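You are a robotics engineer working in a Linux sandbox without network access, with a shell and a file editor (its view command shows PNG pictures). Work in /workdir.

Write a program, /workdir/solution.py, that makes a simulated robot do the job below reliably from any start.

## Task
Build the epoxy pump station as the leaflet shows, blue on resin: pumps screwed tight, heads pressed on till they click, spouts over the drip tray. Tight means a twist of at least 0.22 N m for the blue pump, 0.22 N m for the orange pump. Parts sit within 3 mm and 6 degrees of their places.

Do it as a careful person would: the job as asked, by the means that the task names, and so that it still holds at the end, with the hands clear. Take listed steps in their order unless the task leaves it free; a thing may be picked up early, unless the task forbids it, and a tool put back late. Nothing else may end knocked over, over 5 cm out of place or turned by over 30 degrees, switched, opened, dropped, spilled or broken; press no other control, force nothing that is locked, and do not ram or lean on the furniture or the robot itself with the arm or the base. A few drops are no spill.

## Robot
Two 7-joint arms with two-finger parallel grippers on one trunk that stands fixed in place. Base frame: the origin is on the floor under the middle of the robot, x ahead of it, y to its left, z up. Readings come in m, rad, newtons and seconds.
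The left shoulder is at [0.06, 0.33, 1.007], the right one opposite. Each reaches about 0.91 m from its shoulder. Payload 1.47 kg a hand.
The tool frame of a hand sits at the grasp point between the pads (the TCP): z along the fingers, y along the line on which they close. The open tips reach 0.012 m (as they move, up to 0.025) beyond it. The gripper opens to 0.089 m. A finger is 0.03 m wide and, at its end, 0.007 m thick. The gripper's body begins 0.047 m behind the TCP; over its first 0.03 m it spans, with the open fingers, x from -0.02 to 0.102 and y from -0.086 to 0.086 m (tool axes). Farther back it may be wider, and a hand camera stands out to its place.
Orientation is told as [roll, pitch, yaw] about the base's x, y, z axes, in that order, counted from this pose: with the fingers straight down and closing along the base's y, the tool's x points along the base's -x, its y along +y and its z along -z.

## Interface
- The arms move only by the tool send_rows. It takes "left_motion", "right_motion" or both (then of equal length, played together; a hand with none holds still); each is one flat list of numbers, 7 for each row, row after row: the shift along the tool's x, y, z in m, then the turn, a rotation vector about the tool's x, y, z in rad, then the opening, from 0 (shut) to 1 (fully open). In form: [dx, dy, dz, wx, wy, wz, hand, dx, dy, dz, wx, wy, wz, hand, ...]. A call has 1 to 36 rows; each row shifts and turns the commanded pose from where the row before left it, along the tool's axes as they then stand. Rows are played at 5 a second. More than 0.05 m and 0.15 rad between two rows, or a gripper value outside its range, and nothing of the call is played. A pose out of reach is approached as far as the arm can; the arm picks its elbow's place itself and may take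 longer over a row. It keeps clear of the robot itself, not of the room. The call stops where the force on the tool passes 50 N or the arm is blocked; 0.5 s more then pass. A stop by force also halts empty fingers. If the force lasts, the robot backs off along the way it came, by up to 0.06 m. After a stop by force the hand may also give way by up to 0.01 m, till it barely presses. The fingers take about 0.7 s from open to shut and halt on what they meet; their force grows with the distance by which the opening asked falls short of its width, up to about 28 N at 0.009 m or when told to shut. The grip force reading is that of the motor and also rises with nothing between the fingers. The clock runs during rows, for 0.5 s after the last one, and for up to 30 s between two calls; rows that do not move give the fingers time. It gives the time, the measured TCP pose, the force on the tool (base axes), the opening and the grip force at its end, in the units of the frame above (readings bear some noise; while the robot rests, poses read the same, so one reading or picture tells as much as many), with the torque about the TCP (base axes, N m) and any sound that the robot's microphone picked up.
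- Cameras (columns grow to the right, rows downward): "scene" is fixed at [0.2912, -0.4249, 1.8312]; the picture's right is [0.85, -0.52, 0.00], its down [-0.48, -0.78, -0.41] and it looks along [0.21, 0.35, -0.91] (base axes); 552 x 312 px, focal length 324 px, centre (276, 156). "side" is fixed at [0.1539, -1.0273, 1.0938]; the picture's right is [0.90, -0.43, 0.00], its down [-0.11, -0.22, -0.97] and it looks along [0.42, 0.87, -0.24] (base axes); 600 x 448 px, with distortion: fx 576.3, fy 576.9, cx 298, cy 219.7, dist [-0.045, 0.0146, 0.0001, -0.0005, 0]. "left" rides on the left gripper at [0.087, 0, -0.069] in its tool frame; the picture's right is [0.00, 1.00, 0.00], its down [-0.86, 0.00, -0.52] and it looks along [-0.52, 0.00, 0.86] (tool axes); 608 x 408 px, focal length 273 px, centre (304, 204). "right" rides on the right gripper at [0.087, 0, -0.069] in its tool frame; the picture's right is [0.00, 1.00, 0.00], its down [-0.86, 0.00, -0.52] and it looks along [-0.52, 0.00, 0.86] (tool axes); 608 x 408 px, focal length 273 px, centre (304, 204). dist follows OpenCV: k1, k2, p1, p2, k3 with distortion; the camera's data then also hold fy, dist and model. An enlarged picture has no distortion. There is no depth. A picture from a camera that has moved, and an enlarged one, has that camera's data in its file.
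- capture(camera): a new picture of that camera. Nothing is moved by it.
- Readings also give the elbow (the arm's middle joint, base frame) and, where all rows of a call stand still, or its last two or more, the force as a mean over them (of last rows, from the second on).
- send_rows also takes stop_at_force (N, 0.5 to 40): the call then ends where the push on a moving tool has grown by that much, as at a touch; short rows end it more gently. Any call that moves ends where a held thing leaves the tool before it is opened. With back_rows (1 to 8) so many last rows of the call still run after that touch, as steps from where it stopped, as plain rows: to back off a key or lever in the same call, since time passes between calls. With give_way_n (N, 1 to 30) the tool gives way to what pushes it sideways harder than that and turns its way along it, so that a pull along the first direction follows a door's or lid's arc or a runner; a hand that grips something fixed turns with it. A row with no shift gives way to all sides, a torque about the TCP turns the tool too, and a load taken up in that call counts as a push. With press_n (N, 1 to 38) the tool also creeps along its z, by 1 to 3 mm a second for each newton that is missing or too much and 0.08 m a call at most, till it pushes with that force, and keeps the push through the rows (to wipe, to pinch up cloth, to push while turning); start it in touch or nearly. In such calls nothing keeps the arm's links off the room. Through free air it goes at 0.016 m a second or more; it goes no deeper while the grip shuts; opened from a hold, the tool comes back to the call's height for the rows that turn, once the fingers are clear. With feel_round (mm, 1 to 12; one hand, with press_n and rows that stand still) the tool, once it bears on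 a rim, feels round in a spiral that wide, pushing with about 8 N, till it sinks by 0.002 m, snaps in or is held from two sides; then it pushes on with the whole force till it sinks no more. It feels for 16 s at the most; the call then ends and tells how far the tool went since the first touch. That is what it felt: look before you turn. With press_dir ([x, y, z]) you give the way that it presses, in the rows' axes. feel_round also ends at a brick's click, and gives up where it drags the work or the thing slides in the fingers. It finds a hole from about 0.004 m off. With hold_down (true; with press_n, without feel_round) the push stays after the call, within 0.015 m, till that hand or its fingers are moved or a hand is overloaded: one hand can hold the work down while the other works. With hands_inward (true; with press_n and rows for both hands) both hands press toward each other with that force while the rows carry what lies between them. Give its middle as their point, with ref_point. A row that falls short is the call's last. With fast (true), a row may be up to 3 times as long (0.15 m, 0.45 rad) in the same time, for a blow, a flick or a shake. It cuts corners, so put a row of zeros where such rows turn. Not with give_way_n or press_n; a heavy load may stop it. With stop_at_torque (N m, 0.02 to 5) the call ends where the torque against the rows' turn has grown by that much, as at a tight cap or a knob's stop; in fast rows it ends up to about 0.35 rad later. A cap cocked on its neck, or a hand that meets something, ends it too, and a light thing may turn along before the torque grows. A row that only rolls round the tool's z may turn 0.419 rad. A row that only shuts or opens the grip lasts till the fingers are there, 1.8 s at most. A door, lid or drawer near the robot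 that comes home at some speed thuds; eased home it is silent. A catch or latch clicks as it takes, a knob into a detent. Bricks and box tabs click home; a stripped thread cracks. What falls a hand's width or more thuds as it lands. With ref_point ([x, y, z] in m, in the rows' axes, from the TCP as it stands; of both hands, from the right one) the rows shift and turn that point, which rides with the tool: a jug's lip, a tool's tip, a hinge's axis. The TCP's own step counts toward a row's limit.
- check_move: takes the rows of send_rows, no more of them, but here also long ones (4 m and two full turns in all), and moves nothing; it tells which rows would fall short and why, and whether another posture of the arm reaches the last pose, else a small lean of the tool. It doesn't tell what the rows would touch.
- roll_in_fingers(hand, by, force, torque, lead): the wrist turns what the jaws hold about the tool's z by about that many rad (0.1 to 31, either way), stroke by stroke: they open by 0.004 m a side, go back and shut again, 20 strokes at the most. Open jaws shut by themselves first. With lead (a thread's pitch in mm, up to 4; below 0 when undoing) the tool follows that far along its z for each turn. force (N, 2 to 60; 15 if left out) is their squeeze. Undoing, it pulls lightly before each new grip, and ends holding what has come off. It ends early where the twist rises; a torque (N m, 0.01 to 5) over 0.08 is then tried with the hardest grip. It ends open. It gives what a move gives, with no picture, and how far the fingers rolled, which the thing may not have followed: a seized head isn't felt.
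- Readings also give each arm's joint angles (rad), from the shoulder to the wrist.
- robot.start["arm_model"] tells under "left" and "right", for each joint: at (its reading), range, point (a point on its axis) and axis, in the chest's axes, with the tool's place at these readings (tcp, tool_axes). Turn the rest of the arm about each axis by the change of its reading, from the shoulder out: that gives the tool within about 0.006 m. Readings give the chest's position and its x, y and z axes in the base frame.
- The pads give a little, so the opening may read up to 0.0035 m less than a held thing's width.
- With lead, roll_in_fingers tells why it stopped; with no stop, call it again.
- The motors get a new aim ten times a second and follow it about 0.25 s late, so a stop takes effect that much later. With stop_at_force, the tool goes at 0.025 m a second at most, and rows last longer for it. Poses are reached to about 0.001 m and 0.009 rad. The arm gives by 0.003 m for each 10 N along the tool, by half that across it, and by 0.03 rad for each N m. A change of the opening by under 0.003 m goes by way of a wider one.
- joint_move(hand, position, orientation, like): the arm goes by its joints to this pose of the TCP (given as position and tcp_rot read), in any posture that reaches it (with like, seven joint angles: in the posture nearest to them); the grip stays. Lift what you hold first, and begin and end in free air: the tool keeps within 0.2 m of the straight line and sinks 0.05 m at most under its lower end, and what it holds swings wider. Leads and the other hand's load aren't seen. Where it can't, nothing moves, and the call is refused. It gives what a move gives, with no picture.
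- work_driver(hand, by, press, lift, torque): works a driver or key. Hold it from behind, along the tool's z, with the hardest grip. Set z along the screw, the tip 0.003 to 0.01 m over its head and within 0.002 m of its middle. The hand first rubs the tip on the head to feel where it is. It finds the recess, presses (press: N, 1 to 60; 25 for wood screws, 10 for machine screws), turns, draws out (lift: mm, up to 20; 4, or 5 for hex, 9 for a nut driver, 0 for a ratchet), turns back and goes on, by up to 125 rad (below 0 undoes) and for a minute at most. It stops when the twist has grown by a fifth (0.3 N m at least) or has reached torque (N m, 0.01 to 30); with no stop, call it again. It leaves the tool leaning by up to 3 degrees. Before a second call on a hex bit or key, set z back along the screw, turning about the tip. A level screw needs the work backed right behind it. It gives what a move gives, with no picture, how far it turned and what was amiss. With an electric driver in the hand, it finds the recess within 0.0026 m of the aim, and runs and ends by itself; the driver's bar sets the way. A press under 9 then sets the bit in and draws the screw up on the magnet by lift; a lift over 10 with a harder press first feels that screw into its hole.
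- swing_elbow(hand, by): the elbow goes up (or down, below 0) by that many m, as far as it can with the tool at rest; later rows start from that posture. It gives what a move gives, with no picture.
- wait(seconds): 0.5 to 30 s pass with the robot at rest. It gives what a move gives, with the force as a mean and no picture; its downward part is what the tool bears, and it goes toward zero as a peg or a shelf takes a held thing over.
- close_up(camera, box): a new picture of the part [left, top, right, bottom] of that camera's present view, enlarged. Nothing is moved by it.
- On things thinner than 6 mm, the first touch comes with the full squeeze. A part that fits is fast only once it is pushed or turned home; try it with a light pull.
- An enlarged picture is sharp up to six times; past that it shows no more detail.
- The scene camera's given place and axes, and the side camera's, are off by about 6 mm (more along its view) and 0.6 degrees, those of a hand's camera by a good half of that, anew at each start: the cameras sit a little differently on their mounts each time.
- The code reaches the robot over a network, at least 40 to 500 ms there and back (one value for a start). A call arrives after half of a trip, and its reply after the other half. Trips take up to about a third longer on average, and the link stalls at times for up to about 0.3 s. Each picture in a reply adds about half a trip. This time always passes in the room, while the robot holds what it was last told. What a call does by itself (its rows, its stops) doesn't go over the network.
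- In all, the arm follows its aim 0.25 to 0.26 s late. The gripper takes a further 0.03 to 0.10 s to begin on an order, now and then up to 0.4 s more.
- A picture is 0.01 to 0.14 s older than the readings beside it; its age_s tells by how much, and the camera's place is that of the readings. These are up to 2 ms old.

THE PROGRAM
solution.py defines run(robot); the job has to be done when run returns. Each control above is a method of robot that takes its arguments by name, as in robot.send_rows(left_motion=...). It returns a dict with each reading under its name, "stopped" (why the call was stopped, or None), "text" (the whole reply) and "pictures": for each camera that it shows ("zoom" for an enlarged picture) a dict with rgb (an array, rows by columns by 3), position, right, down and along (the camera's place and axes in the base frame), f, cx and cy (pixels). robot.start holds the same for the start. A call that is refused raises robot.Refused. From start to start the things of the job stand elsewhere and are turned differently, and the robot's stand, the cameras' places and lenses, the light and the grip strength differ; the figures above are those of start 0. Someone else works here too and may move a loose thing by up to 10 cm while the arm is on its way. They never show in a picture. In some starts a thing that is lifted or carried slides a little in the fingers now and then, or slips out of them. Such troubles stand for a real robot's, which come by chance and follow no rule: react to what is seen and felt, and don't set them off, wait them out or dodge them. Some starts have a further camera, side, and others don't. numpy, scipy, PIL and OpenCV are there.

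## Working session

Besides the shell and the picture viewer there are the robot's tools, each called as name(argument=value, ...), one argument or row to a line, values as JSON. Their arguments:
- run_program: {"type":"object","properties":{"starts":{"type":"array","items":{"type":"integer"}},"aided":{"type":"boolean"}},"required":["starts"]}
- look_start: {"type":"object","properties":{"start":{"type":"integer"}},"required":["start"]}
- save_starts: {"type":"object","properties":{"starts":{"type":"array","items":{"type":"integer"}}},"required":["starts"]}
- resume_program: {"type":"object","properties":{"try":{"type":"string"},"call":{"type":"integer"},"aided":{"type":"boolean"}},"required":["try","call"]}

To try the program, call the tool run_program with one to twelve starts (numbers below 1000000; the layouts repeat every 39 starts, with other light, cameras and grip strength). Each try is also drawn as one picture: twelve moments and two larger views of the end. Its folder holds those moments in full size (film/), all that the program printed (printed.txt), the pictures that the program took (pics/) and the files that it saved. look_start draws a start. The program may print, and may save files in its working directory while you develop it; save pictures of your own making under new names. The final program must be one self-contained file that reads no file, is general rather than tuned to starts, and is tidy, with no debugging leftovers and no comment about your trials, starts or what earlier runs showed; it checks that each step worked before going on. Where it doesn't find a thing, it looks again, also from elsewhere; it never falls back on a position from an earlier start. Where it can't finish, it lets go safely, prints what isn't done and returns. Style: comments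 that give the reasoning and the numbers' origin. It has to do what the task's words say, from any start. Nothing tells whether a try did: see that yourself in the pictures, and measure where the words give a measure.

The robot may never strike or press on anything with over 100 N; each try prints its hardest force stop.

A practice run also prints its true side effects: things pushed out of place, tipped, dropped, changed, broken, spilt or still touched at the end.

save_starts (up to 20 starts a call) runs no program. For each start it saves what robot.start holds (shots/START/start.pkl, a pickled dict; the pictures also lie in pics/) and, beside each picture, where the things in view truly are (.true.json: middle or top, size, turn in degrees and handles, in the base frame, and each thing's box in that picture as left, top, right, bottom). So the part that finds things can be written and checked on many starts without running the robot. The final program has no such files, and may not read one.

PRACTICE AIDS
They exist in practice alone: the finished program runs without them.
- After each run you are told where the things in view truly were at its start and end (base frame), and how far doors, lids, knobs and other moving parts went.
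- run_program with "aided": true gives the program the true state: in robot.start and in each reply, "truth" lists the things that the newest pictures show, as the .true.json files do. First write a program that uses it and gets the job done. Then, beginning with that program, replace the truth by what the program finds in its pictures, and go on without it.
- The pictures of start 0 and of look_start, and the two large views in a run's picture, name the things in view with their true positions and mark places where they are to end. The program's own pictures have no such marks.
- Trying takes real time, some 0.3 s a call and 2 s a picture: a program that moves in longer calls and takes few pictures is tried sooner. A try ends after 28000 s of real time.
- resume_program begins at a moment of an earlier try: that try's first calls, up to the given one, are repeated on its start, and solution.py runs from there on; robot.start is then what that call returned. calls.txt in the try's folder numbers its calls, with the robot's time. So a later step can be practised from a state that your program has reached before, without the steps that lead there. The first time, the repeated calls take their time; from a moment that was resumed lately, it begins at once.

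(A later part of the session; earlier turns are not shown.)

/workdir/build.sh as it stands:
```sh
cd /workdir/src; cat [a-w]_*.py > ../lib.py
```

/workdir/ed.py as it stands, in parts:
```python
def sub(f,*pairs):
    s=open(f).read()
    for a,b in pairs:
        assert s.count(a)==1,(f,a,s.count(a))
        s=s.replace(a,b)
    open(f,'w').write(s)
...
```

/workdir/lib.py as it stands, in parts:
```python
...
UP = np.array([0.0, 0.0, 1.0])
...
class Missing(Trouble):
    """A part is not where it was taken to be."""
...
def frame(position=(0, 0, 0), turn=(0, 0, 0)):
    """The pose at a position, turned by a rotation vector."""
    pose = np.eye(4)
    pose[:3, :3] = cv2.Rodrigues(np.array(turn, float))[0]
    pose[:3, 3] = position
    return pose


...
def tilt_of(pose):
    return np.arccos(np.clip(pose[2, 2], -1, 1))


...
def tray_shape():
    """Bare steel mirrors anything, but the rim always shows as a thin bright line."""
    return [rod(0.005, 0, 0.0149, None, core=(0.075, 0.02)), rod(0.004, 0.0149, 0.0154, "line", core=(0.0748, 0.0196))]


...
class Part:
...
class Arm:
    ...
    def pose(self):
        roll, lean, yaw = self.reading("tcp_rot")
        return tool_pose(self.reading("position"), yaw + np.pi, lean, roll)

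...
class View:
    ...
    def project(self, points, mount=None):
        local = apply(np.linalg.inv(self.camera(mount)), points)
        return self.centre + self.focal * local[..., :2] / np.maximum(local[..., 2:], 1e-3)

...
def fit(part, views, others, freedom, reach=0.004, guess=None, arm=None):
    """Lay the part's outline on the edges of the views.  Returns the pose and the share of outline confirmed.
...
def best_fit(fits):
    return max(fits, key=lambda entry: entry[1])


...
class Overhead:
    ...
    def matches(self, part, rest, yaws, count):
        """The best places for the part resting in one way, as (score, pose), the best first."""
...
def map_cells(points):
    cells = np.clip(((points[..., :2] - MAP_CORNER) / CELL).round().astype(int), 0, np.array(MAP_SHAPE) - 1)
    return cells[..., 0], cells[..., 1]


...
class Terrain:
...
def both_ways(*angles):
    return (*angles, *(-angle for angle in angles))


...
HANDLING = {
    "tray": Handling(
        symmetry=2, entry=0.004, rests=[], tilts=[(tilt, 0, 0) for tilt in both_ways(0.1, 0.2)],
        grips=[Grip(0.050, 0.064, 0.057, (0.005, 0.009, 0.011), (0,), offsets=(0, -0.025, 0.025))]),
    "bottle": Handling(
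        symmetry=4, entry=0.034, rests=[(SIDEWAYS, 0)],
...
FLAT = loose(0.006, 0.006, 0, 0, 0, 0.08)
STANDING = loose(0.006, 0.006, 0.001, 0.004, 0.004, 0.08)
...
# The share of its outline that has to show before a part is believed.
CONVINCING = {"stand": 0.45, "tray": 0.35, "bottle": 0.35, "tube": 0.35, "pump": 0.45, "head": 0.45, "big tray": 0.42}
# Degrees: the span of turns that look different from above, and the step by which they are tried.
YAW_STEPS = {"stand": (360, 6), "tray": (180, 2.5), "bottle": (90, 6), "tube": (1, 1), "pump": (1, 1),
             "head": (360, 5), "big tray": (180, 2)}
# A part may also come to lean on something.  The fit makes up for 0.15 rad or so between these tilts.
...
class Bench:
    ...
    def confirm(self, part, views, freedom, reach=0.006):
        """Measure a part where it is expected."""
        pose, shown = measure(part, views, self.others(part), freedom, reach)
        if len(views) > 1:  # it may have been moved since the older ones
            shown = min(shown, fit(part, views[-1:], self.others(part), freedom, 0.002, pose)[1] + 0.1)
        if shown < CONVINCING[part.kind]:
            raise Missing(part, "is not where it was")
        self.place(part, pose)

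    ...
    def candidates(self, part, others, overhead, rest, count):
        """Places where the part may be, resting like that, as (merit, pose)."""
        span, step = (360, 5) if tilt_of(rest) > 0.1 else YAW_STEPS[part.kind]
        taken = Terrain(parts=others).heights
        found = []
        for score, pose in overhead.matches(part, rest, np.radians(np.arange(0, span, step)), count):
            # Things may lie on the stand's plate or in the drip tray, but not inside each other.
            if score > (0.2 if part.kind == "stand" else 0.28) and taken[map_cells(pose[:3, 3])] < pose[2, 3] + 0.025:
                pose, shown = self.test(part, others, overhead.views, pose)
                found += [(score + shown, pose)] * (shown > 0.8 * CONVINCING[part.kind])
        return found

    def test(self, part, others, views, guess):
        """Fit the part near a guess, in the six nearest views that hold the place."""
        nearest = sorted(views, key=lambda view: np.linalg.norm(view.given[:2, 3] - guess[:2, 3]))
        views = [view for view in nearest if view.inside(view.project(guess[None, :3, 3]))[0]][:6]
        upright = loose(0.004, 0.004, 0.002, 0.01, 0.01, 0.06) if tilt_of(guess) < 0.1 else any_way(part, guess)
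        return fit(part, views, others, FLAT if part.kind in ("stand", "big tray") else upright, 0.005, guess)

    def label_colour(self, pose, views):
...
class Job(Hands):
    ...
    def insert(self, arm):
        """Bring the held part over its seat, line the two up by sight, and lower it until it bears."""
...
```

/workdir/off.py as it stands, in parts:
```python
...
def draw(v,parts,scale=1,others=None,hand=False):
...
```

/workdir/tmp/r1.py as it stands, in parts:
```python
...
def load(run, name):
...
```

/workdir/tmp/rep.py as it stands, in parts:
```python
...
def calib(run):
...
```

```bash
cd /workdir && tail -n 24 /tmp/bash_jobs.1000/8584dbcdc6cb/stdout; python - <<'E'
import sys; sys.path.insert(0,'/workdir/tmp')
from rep import *
ims=[]
for run in ('030_start31','024_start51','024_start44','024_start58'):
    V,arms,stand,files,mk=calib('/workdir/runs/'+run)
    C=pickle.load(open(f'tmp/cand_{run}.pkl','rb'))
    print(run,[(round(a,2),round(b,2),(p[:3,3]*1000).round(),(q[:3,3]*1000).round()) for a,b,p,q in C[:3]],[a.mount*1000 for a in arms.values()])
    tray=Part('tray','',tray_shape(),C[0][2])
    for v in sorted(V,key=lambda v:np.linalg.norm(v.given[:2,3]-tray.pose[:2,3]))[:3]:
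        im=draw(v,[tray],3); u=(v.project(tray.pose[None,:3,3])[0]*3).astype(int)
        im=cv2.copyMakeBorder(im,300,300,300,300,cv2.BORDER_CONSTANT); ims.append(im[u[1]+300-130:u[1]+300+130,u[0]+300-210:u[0]+300+210])
Image.fromarray(np.vstack([np.hstack(ims[i:i+3]) for i in range(0,12,3)])).save('tmp/a.png')
E
```

```text
028_start133 0.79+0.84 z744 | 0.45+0.63 z736 | 0.45+0.62 z736
028_start134 0.73+0.94 z744 | 0.50+0.71 z737 | 0.53+0.61 z740
028_start161 0.73+0.90 z744 | 0.54+0.62 z738 | 0.55+0.60 z739
028_start162 0.76+0.92 z744 | 0.50+0.62 z737 | 0.49+0.58 z737
028_start168 0.66+0.90 z744 | 0.47+0.69 z736 | 0.47+0.60 z737
/029_start20 0.82+0.95 z744 | 0.45+0.70 z737 | 0.44+0.62 z736
/029_start21 0.77+0.94 z744 | 0.50+0.65 z736 | 0.48+0.58 z736
/029_start22 0.70+0.91 z744 | 0.51+0.66 z736 | 0.49+0.57 z737
/029_start23 0.72+0.93 z744 | 0.44+0.68 z736 | 0.42+0.61 z736
/029_start24 0.79+0.89 z744 | 0.43+0.63 z736 | 0.44+0.58 z744
/029_start25 0.79+0.92 z744 | 0.48+0.63 z738 | 0.47+0.59 z738
/029_start26 0.82+0.92 z744 | 0.52+0.69 z738 | 0.51+0.62 z738
/029_start27 0.66+0.73 z740 | 0.43+0.66 z736 | 0.50+0.46 z739
/029_start28 0.69+0.90 z745 | 0.47+0.57 z737 | 0.46+0.54 z737
/029_start29 0.71+0.93 z745 | 0.47+0.69 z737 | 0.47+0.64 z738
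/030_start30 0.82+0.93 z744 | 0.47+0.66 z737 | 0.45+0.59 z737
/030_start31 0.52+0.65 z743 | 0.49+0.67 z736 | 0.63+0.51 z738
/030_start32 0.69+0.93 z745 | 0.50+0.69 z737 | 0.51+0.61 z738
/030_start33 0.68+0.93 z744 | 0.46+0.65 z737 | 0.46+0.59 z737
/030_start34 0.64+0.94 z744 | 0.50+0.70 z737 | 0.49+0.62 z738
/030_start35 0.78+0.92 z744 | 0.55+0.45 z743 | 0.55+0.40 z742
/030_start36 0.78+0.86 z744 | 0.45+0.67 z737 | 0.46+0.56 z738
/030_start37 0.64+0.91 z744 | 0.46+0.63 z736 | 0.46+0.62 z736
/030_start38 0.71+0.91 z744 | 0.47+0.68 z736 | 0.47+0.64 z737
030_start31 [(0.63, 0.51, array([573., 267., 738.]), array([574., 268., 742.])), (0.55, 0.31, array([543., 285., 741.]), array([540., 282., 742.])), (0.52, 0.65, array([530., 255., 743.]), array([532., 258., 742.]))] [array([-1.01,  2.94,  0.63,  1.58, -1.98, -2.22]), array([-1.91, -0.25, -2.87,  0.93,  0.83,  3.85])]
024_start51 [(0.62, 0.55, array([611., 297., 741.]), array([610., 296., 742.])), (0.58, 0.58, array([731.,  83., 743.]), array([732.,  84., 742.])), (0.5, 0.71, array([741., -13., 738.]), array([740., -10., 742.]))] [array([ 0.1 , -0.36, -0.42, -1.23, -3.19, -2.02]), array([ 2.41, -3.92,  5.19,  8.8 ,  1.13, -3.52])]
024_start44 [(0.63, 0.54, array([573., 221., 741.]), array([572., 222., 742.])), (0.56, 0.43, array([716.,  35., 743.]), array([716.,  36., 742.])), (0.48, 0.67, array([757., -24., 739.]), array([756., -20., 742.]))] [array([-0.13, -0.64,  1.11, -7.21,  5.5 ,  4.12]), array([-0.34, -0.25,  2.16,  8.73,  4.22, -7.65])]
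024_start58 [(0.59, 0.5, array([437., 224., 744.]), array([436., 224., 742.])), (0.45, 0.57, array([529., -74., 737.]), array([526., -70., 742.])), (0.44, 0.65, array([528., -50., 737.]), array([526., -46., 742.]))] [array([-2.26,  2.77, -9.47, 11.82, -6.81, -3.07]), array([ 1.91,  5.8 , -3.85,  1.68,  7.88,  1.02])]
```

View /workdir/tmp/a.png

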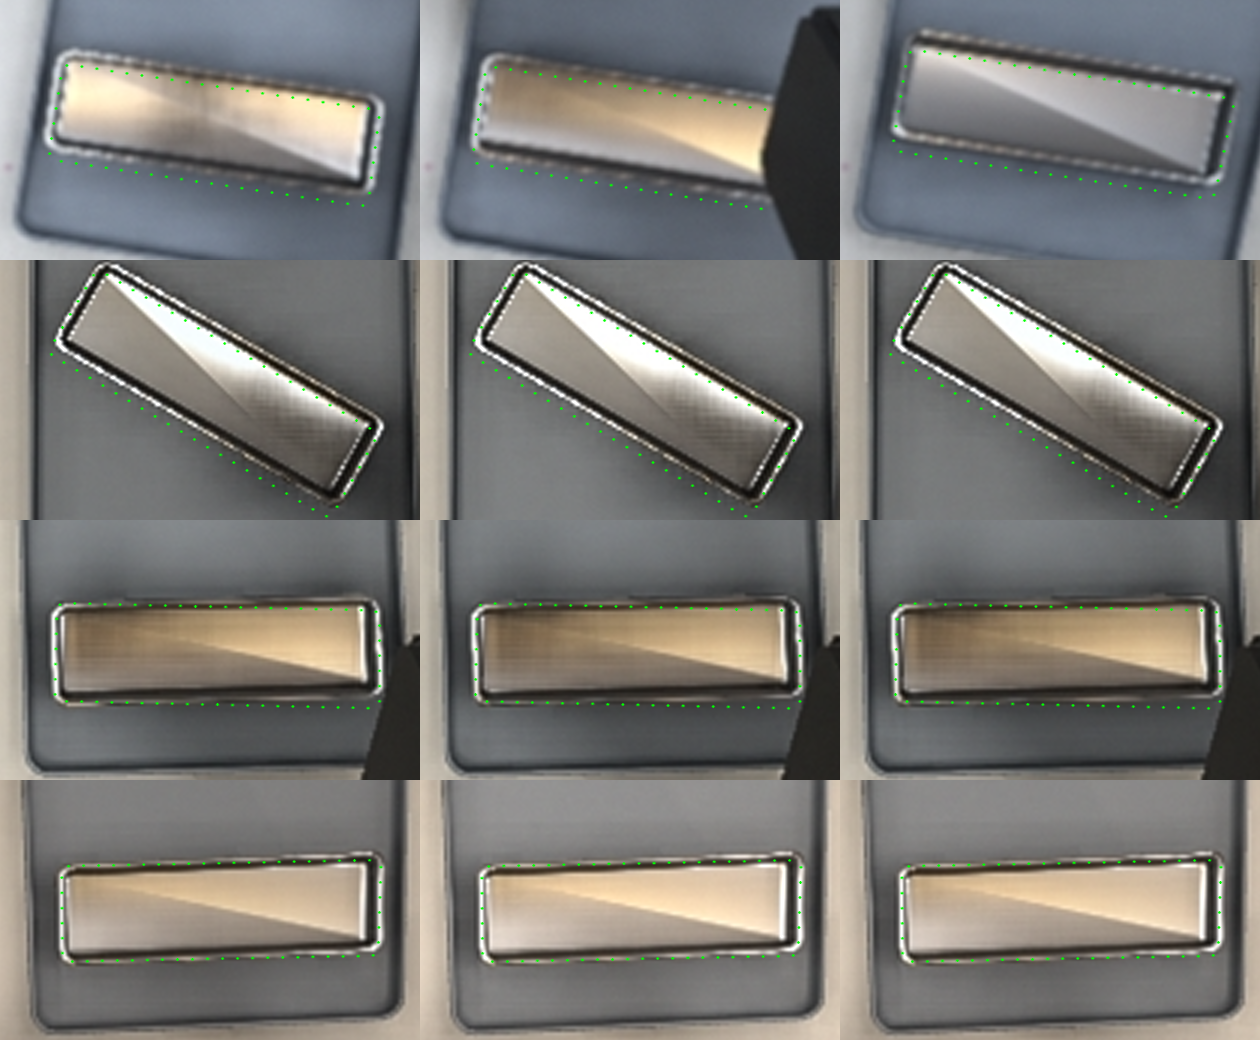

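```bash
cd /workdir && grep -h "confirm tray" runs/02[78]*/printed.txt | sed -E 's/.*shown ([0-9.]+).*/\1/' | sort | tr '\n' ' '; echo; cat > tmp/marg2.py <<'E'
import sys; sys.path.insert(0,'/workdir/tmp')
from rep import *
from multiprocessing import Pool
cv2.setNumThreads(1)
def one(run):
    V,arms,stand,files,mk=calib(run)
    tray=Part('tray','',tray_shape()); out=[]
    for score,shown,p,pose in pickle.load(open(f'/workdir/tmp/cand_{run.split("/")[-1]}.pkl','rb')):
        if Terrain(parts=[stand]).heights[map_cells(pose[:3,3])]>pose[2,3]+0.005: continue
        q,s=best_fit(Bench.test(None,tray,[stand],V,pose@frame((0,a,0))) for a in(0,-0.005,0.005))
        out.append((score,s,q,shown))
    out.sort(key=lambda e:-e[0]-e[1])
    return run[-12:]+' '+' | '.join('%.2f+%.2f(%.2f) z%.0f'%(a,b,o,p[2,3]*1000) for a,b,p,o in out[:2])
if __name__=='__main__':
    runs=sorted(r for r in glob.glob('/workdir/runs/0[23]*') if len(glob.glob(r+'/pics/*.png'))>40 and '/024' not in r)
    with Pool(2) as P:
        for l in P.imap(one,runs): print(l,flush=True)
    V,arms,stand,files,mk=calib('/workdir/runs/030_start31')
    C=pickle.load(open('/workdir/tmp/cand_030_start31.pkl','rb'))
    for name,pose in(('false',C[2][2]),('true',frame((0.579,0.266,0.744),UP*np.radians(81)))):
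        t=Part('tray','',tray_shape(),pose); vs=[mk(f'/workdir/runs/030_start31/pics/{n}_zoom.png',arms['left'],HANDLING['tray'].grips[0].opening) for n in('075','078')]
        print(name,[round(fit(t,w,[stand],STANDING,0.008)[1],2) for w in(vs[:1],vs,vs[1:])])
E
OMP_NUM_THREADS=1 OPENBLAS_NUM_THREADS=1 python tmp/marg2.py
```

```text
0.70 0.72 0.76 0.76 0.76 0.77 0.79 0.79 0.80 0.80 0.80 0.81 0.81 0.81 0.81 0.81 0.82 0.82 0.82 0.83 0.83 0.84 0.84 0.84 0.84 0.85 0.85 0.85 0.85 0.85 0.86 0.86 0.86 0.86 0.86 0.86 0.87 0.87 0.87 0.87 0.87 0.87 0.87 0.87 0.87 0.87 0.87 0.87 0.87 0.88 0.88 0.88 0.88 0.88 0.88 0.88 0.88 0.88 0.88 0.88 0.88 0.88 0.88 0.88 0.89 0.89 0.90 0.90 0.90 0.90 0.90 0.90 0.91 
027_start117 0.67+0.94(0.94) z744 | 0.45+0.43(0.43) z739
027_start118 0.65+0.68(0.68) z741 | 0.46+0.45(0.45) z740
027_start119 0.72+0.95(0.95) z745 | 0.64+0.65(0.65) z741
027_start120 0.73+0.89(0.89) z744 | 0.46+0.58(0.57) z738
027_start121 0.77+0.94(0.94) z745 | 0.50+0.33(0.33) z743
027_start122 0.69+0.85(0.85) z744 | 0.50+0.40(0.40) z738
027_start123 0.77+0.94(0.94) z744 | 0.58+0.39(0.34) z741
027_start124 0.70+0.94(0.93) z744 | 0.47+0.41(0.41) z743
027_start125 0.77+0.87(0.87) z744 | 0.46+0.45(0.45) z737
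027_start129 0.65+0.92(0.92) z744 | 0.44+0.43(0.43) z742
028_start127 0.79+0.89(0.89) z744 | 0.47+0.47(0.46) z741
028_start128 0.77+0.90(0.90) z744 | 0.43+0.47(0.47) z738
028_start130 0.79+0.94(0.94) z744 | 0.48+0.47(0.47) z740
028_start131 0.66+0.84(0.84) z744 | 0.61+0.64(0.63) z741
028_start132 0.64+0.92(0.92) z745 | 0.47+0.46(0.46) z737
028_start133 0.79+0.84(0.84) z744 | 0.47+0.50(0.49) z744
028_start134 0.73+0.94(0.94) z744 | 0.53+0.61(0.61) z740
028_start161 0.73+0.90(0.90) z744 | 0.47+0.45(0.45) z739
028_start162 0.76+0.92(0.92) z744 | 0.59+0.39(0.39) z741
028_start168 0.66+0.90(0.90) z744 | 0.45+0.40(0.35) z742
/029_start20 0.82+0.95(0.95) z744 | 0.45+0.43(0.36) z741
/029_start21 0.77+0.94(0.94) z744 | 0.43+0.44(0.44) z739
/029_start22 0.70+0.91(0.91) z744 | 0.45+0.37(0.21) z743
/029_start23 0.72+0.93(0.93) z744 | 0.42+0.48(0.48) z739
/029_start24 0.79+0.89(0.89) z744 | 0.44+0.58(0.58) z744
/029_start25 0.79+0.93(0.92) z744 | 0.51+0.45(0.45) z741
/029_start26 0.82+0.92(0.92) z744 | 0.51+0.62(0.62) z738
/029_start27 0.66+0.73(0.73) z740 | 0.50+0.46(0.46) z739
/029_start28 0.69+0.90(0.90) z745 | 0.45+0.40(0.30) z739
/029_start29 0.71+0.93(0.93) z745 | 0.44+0.31(0.21) z744
/030_start30 0.82+0.93(0.93) z744 | 0.54+0.47(0.32) z735
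/030_start31 0.63+0.88(0.51) z744 | 0.55+0.63(0.31) z744
/030_start32 0.69+0.93(0.93) z745 | 0.47+0.40(0.36) z741
/030_start33 0.68+0.93(0.93) z744 | 0.45+0.43(0.43) z737
/030_start34 0.64+0.94(0.94) z744 | 0.50+0.48(0.48) z738
/030_start35 0.78+0.92(0.92) z744 | 0.55+0.47(0.40) z742
/030_start36 0.78+0.86(0.86) z744 | 0.55+0.44(0.44) z744
/030_start37 0.64+0.91(0.91) z744 | 0.46+0.40(0.40) z738
/030_start38 0.71+0.91(0.91) z744 | 0.50+0.48(0.48) z744
false [0.45, 0.5, 0.47]
true [0.86, 0.91, 0.87]
```

```bash
cd /workdir && cat ed.py | head -20; python - <<'E'
from ed import sub
sub('src/g_cell.py',
('''"head": 0.45, "big tray": 0.42}
''','''"head": 0.45, "big tray": 0.42}
# Straight edges can mimic the drip tray's long sides.  From near, they make up 0.5 at most and its true rim over 0.7.
WHOLE_RIM = 0.56
'''),
('''        if shown < CONVINCING[part.kind]:
            raise Missing(part, "is not where it was")
''','''        if shown < (WHOLE_RIM if part.kind == "tray" and tilt_of(pose) < 0.05 else CONVINCING[part.kind]):
            raise Missing(part, "is not where it was")
'''),
('''        taken = Terrain(parts=others).heights
        found = []
        for score, pose in overhead.matches(part, rest, np.radians(np.arange(0, span, step)), count):
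            # Things may lie on the stand's plate or in the drip tray, but not inside each other.
            if score > (0.2 if part.kind == "stand" else 0.28) and taken[map_cells(pose[:3, 3])] < pose[2, 3] + 0.025:
''','''        # Things may lie in the drip tray, but not inside each other, and the ribs on the stand's plate are no tray.
        lowest = Terrain(parts=others).heights - (0.005 if part.kind == "tray" else 0.025)
        found = []
        for score, pose in overhead.matches(part, rest, np.radians(np.arange(0, span, step)), count):
            if score > (0.2 if part.kind == "stand" else 0.28) and pose[2, 3] > lowest[map_cells(pose[:3, 3])]:
'''),
('''        return fit(part, views, others, FLAT if part.kind in ("stand", "big tray") else upright, 0.005, guess)
''','''        freedom = FLAT if part.kind in ("stand", "big tray") else upright
        # The edge of the drip tray's bright floor shows some 5 mm inside its rim, and can draw the fit to itself.
        return best_fit(fit(part, views, others, freedom, 0.005, guess @ frame((0, aside, 0)))
                        for aside in ((0, *both_ways(0.005)) if part.kind == "tray" else (0,)))
'''))
E
sh build.sh && cp lib.py solution.py && diff tmp/final_a.py solution.py; awk 'length>120' solution.py; python -c "import solution"; grep -n "def both_ways" -A3 solution.py; grep -n "confirm(\|review(" solution.py; sed -n '/    def mount/,$p' solution.py
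```

```text
def sub(f,*pairs):
    s=open(f).read()
    for a,b in pairs:
        assert s.count(a)==1,(f,a,s.count(a))
        s=s.replace(a,b)
    open(f,'w').write(s)
def between(f,a,b,new):
    s=open(f).read(); assert s.count(a)==1,(f,a); i=s.index(a); j=s.index(b,i) if b else len(s)
    open(f,'w').write(s[:i]+new+s[j:])
1028a1029,1030
> # Straight edges can mimic the drip tray's long sides.  From near, they make up 0.5 at most and its true rim over 0.7.
> WHOLE_RIM = 0.56
1210c1212
<         if shown < CONVINCING[part.kind]:
---
>         if shown < (WHOLE_RIM if part.kind == "tray" and tilt_of(pose) < 0.05 else CONVINCING[part.kind]):
1219c1221,1222
<         taken = Terrain(parts=others).heights
---
>         # Things may lie in the drip tray, but not inside each other, and the ribs on the stand's plate are no tray.
>         lowest = Terrain(parts=others).heights - (0.005 if part.kind == "tray" else 0.025)
1222,1223c1225
<             # Things may lie on the stand's plate or in the drip tray, but not inside each other.
<             if score > (0.2 if part.kind == "stand" else 0.28) and taken[map_cells(pose[:3, 3])] < pose[2, 3] + 0.025:
---
>             if score > (0.2 if part.kind == "stand" else 0.28) and pose[2, 3] > lowest[map_cells(pose[:3, 3])]:
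1233c1235,1238
<         return fit(part, views, others, FLAT if part.kind in ("stand", "big tray") else upright, 0.005, guess)
---
>         freedom = FLAT if part.kind in ("stand", "big tray") else upright
>         # The edge of the drip tray's bright floor shows some 5 mm inside its rim, and can draw the fit to itself.
>         return best_fit(fit(part, views, others, freedom, 0.005, guess @ frame((0, aside, 0)))
>                         for aside in ((0, *both_ways(0.005)) if part.kind == "tray" else (0,)))
850:def both_ways(*angles):
851-    return (*angles, *(-angle for angle in angles))
852-
853-
1207:    def confirm(self, part, views, freedom, reach=0.006):
1486:            self.confirm(part, views, STANDING if tilt_of(plan.start) < 0.03 else any_way(part, plan.start), 0.008)
1623:                self.confirm(below, [view], FLAT if below is self.stand else MOUNTED)
1644:        self.review(part)
1646:    def review(self, part):
1647:        self.confirm(part, [self.busy.look(part.placed)], JUST_PUT)
1761:                self.review(part)
1767:                self.review(part)
    def mount(self, part):
        for _ in range(5):
            if part.pose is None or part in self.lost:
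                raise Trouble(f"the {part} was not found")
            aside, up, _ = self.off_seat(part)
            if part.kind == "head" and aside < 0.004 and -0.005 < up < 2 * CATCH:
                self.aim(part)
                self.press(part)
                self.review(part)
                if self.seated(part):
                    return
            elif part.kind == "pump" and self.seated(part, THREAD):
                self.screw(part)
                part.pose = self.seat(part)
                self.review(part)
                if self.seated(part):
                    return
                raise Trouble(f"the {part} has jammed above its seat")
            elif self.seated(part):
                return
            else:
                self.put(part)
        raise Trouble(f"the {part} does not stay in its place")

    def put_back(self):
        """Whatever is still in a hand goes back to where it came from.  It may hang lower than is known."""
        arm = self.busy
        if arm and arm.held:
            arm.move(shifted(arm.pose, UP * 0.04), 0.01)
            self.set_down(arm, self.carry.start, 0.04)

    def attempt(self, part):
        """Mount the part.  After any trouble, look again and start the step anew.  True if it is done."""
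        unsure, self.shunned = not self.calibrated, []
        for _ in range(8):
            try:
                self.put_back()
                for lost in [] if unsure else self.lost[::-1]:
                    self.search(lost)
                if unsure:
                    self.take_stock()
                    unsure = False
                self.mount(part)
                self.mounted.append(part)
                return True
            except Missing as trouble:
                print(f"Looking again: {trouble}.")
                missing = self.stand if trouble.part in self.mounted else trouble.part
                self.lost += [missing] * (missing not in self.lost)
            except (Trouble, self.robot.Refused) as trouble:
                print(f"Taking stock again: {trouble}.")
                unsure = True
            if self.carry:
                self.shunned.append(self.carry)
        return False

    def steps(self):
        return [self.tray, *self.bottles.values(), *self.tubes.values(), *self.pumps.values(), *self.heads.values()]

    def inspect(self):
        """Look at the finished station from several sides.  The loose parts that are out of place count as undone."""
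        views = self.close_views(self.arm_for(self.stand.middle), self.with_riders().placed, 1.14)
        for part in (self.stand, *self.pumps.values(), self.tray, *self.heads.values()):
            pose, shown = measure(part, views, self.others(part), FLAT if part is self.stand else JUST_PUT)
            self.place(part, pose)
            if part.kind in ("tray", "head") and (shown < 0.7 * CONVINCING[part.kind] or not self.seated(part)):
                self.mounted.remove(part)

    def undone(self):
        return [part for part in self.steps() if part not in self.mounted]

    def build(self):
        try:
            for _ in range(3):
                if not self.undone() or not all(self.attempt(part) for part in self.undone()):
                    break
                self.inspect()
        except (Trouble, self.robot.Refused) as trouble:
            print(f"The last look failed: {trouble}.")
        try:
            self.put_back()
            self.use(None)
        except (Trouble, self.robot.Refused) as trouble:
            print(f"While clearing the hands: {trouble}.")
        print(f"Not done: {', '.join(map(str, self.undone()))}." if self.undone() else "The pump station is built.")


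def run(robot):
    Job(robot).build()
```

run_program(
  starts=[31,30],
)

```text
start 31: the program ran to its end; ended at 805 s after 367 calls; force stops 0; side effects: none; picture: runs/031_start31/film.png
truly, at the start (base frame, m): pump stand middle [0.696, -0.057, 0.761], turned 111.0 degrees; steel drip tray middle [0.579, 0.266, 0.752], turned -99.0 degrees; resin dispenser bottle middle [0.706, 0.203, 0.805], turned 142.0 degrees; dip tube middle [0.643, -0.367, 0.807], turned -94.0 degrees; hardener dispenser bottle middle [0.704, 0.304, 0.805], turned 1.0 degrees; dip tube middle [0.713, -0.371, 0.807], turned -94.0 degrees; blue pump middle [0.554, -0.323, 0.775], turned -114.0 degrees; blue pump head middle [0.506, -0.153, 0.752], turned 120.0 degrees; orange pump middle [0.519, -0.066, 0.771], turned 10.0 degrees; orange pump head middle [0.506, 0.042, 0.752], turned -26.0 degrees; bottle tray middle [0.652, 0.25, 0.746], turned -99.0 degrees; red lead middle [0.536, 0.453, 0.743]; red plug middle [0.64, 0.42, 0.747], turned -90.0 degrees; pump tray middle [0.616, -0.315, 0.76], turned -94.0 degrees; red plug middle [0.64, 0.486, 0.747], turned -90.0 degrees
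truly, at the end (base frame, m): pump stand middle [0.696, -0.057, 0.761], turned 111.0 degrees; steel drip tray middle [0.734, -0.042, 0.757], turned 112.0 degrees; resin dispenser bottle middle [0.682, -0.116, 0.81], turned 21.0 degrees; dip tube middle [0.645, -0.024, 0.825], turned -73.0 degrees; hardener dispenser bottle middle [0.645, -0.024, 0.81], turned -69.0 degrees; dip tube middle [0.682, -0.117, 0.825], turned -75.0 degrees; blue pump middle [0.682, -0.116, 0.889], turned -100.0 degrees; blue pump head middle [0.706, -0.107, 0.921], turned 111.0 degrees; orange pump middle [0.645, -0.024, 0.889], turned 18.0 degrees; orange pump head middle [0.669, -0.014, 0.92], turned 111.0 degrees; yellow lead middle [0.536, 0.601, 0.743]; red lead middle [0.536, 0.453, 0.743]
The pump station is built.

start 30: the program ran to its end; ended at 928 s after 406 calls; force stops 0; side effects: none; picture: runs/031_start30/film.png
truly, at the start (base frame, m): pump stand middle [0.639, -0.164, 0.761], turned -72.0 degrees; steel drip tray middle [0.492, 0.115, 0.752], turned -90.0 degrees; resin dispenser bottle middle [0.604, 0.132, 0.805], turned 75.0 degrees; dip tube middle [0.615, -0.46, 0.807], turned -90.0 degrees; hardener dispenser bottle middle [0.455, -0.115, 0.801], turned 99.0 degrees; dip tube middle [0.685, -0.46, 0.807], turned -90.0 degrees; blue pump middle [0.45, -0.228, 0.771], turned -66.0 degrees; blue pump head middle [0.538, -0.506, 0.756], turned 31.0 degrees; orange pump middle [0.63, -0.57, 0.771], turned -13.0 degrees; orange pump head middle [0.858, -0.5, 0.752], turned 107.0 degrees; bottle tray middle [0.577, 0.114, 0.746], turned -90.0 degrees; pump tray middle [0.585, -0.41, 0.76], turned -90.0 degrees; red plug middle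 [0.59, 0.32, 0.747], turned -90.0 degrees; red lead middle [0.486, 0.353, 0.743]; thumb nut middle [0.7, -0.595, 0.75], turned -90.0 degrees; red plug middle [0.59, 0.386, 0.747], turned -90.0 degrees
truly, at the end (base frame, m): pump stand middle [0.639, -0.164, 0.761], turned -72.0 degrees; steel drip tray middle [0.602, -0.176, 0.757], turned -72.0 degrees; resin dispenser bottle middle [0.657, -0.105, 0.81], turned 18.0 degrees; dip tube middle [0.657, -0.105, 0.825], turned -50.0 degrees; hardener dispenser bottle middle [0.688, -0.2, 0.81], turned 18.0 degrees; dip tube middle [0.687, -0.2, 0.825], turned -54.0 degrees; blue pump middle [0.657, -0.105, 0.889], turned -76.0 degrees; blue pump head middle [0.633, -0.112, 0.921], turned -73.0 degrees; orange pump middle [0.688, -0.2, 0.889], turned 42.0 degrees; orange pump head middle [0.663, -0.208, 0.921], turned -72.0 degrees; yellow lead middle [0.486, 0.501, 0.743]
Looking again: the tray is not where it was.
The pump station is built.
```

```bash
cd /workdir && cat > tmp/strip.py <<'E'
import sys,glob
from PIL import Image, ImageDraw
run,t0,t1=sys.argv[1],float(sys.argv[2]),float(sys.argv[3])
calls=[l.split() for l in open(run+'/calls.txt') if 'close_up' in l or 'capture' in l]
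files=sorted((f for f in glob.glob(f'{run}/pics/*.png') if '/000_' not in f),key=lambda f:int(f.split('/')[-1].split('_')[0]))
sel=[(c,f) for c,f in zip(calls,files) if t0<=float(c[1])<=t1][:20]
W,H=320,215
im=Image.new('RGB',(4*W,((len(sel)+3)//4)*H))
for i,(c,f) in enumerate(sel):
    a=Image.open(f).convert('RGB').resize((W,H),Image.LANCZOS); ImageDraw.Draw(a).text((4,4),f'c{c[0]} {c[1]}s {f.split("/")[-1]}',fill=(255,0,0)); im.paste(a,((i%4)*W,(i//4)*H))
im.save('/workdir/tmp/a.png')
E
python tmp/strip.py runs/031_start30 170 300
```

```text
(no output)
```

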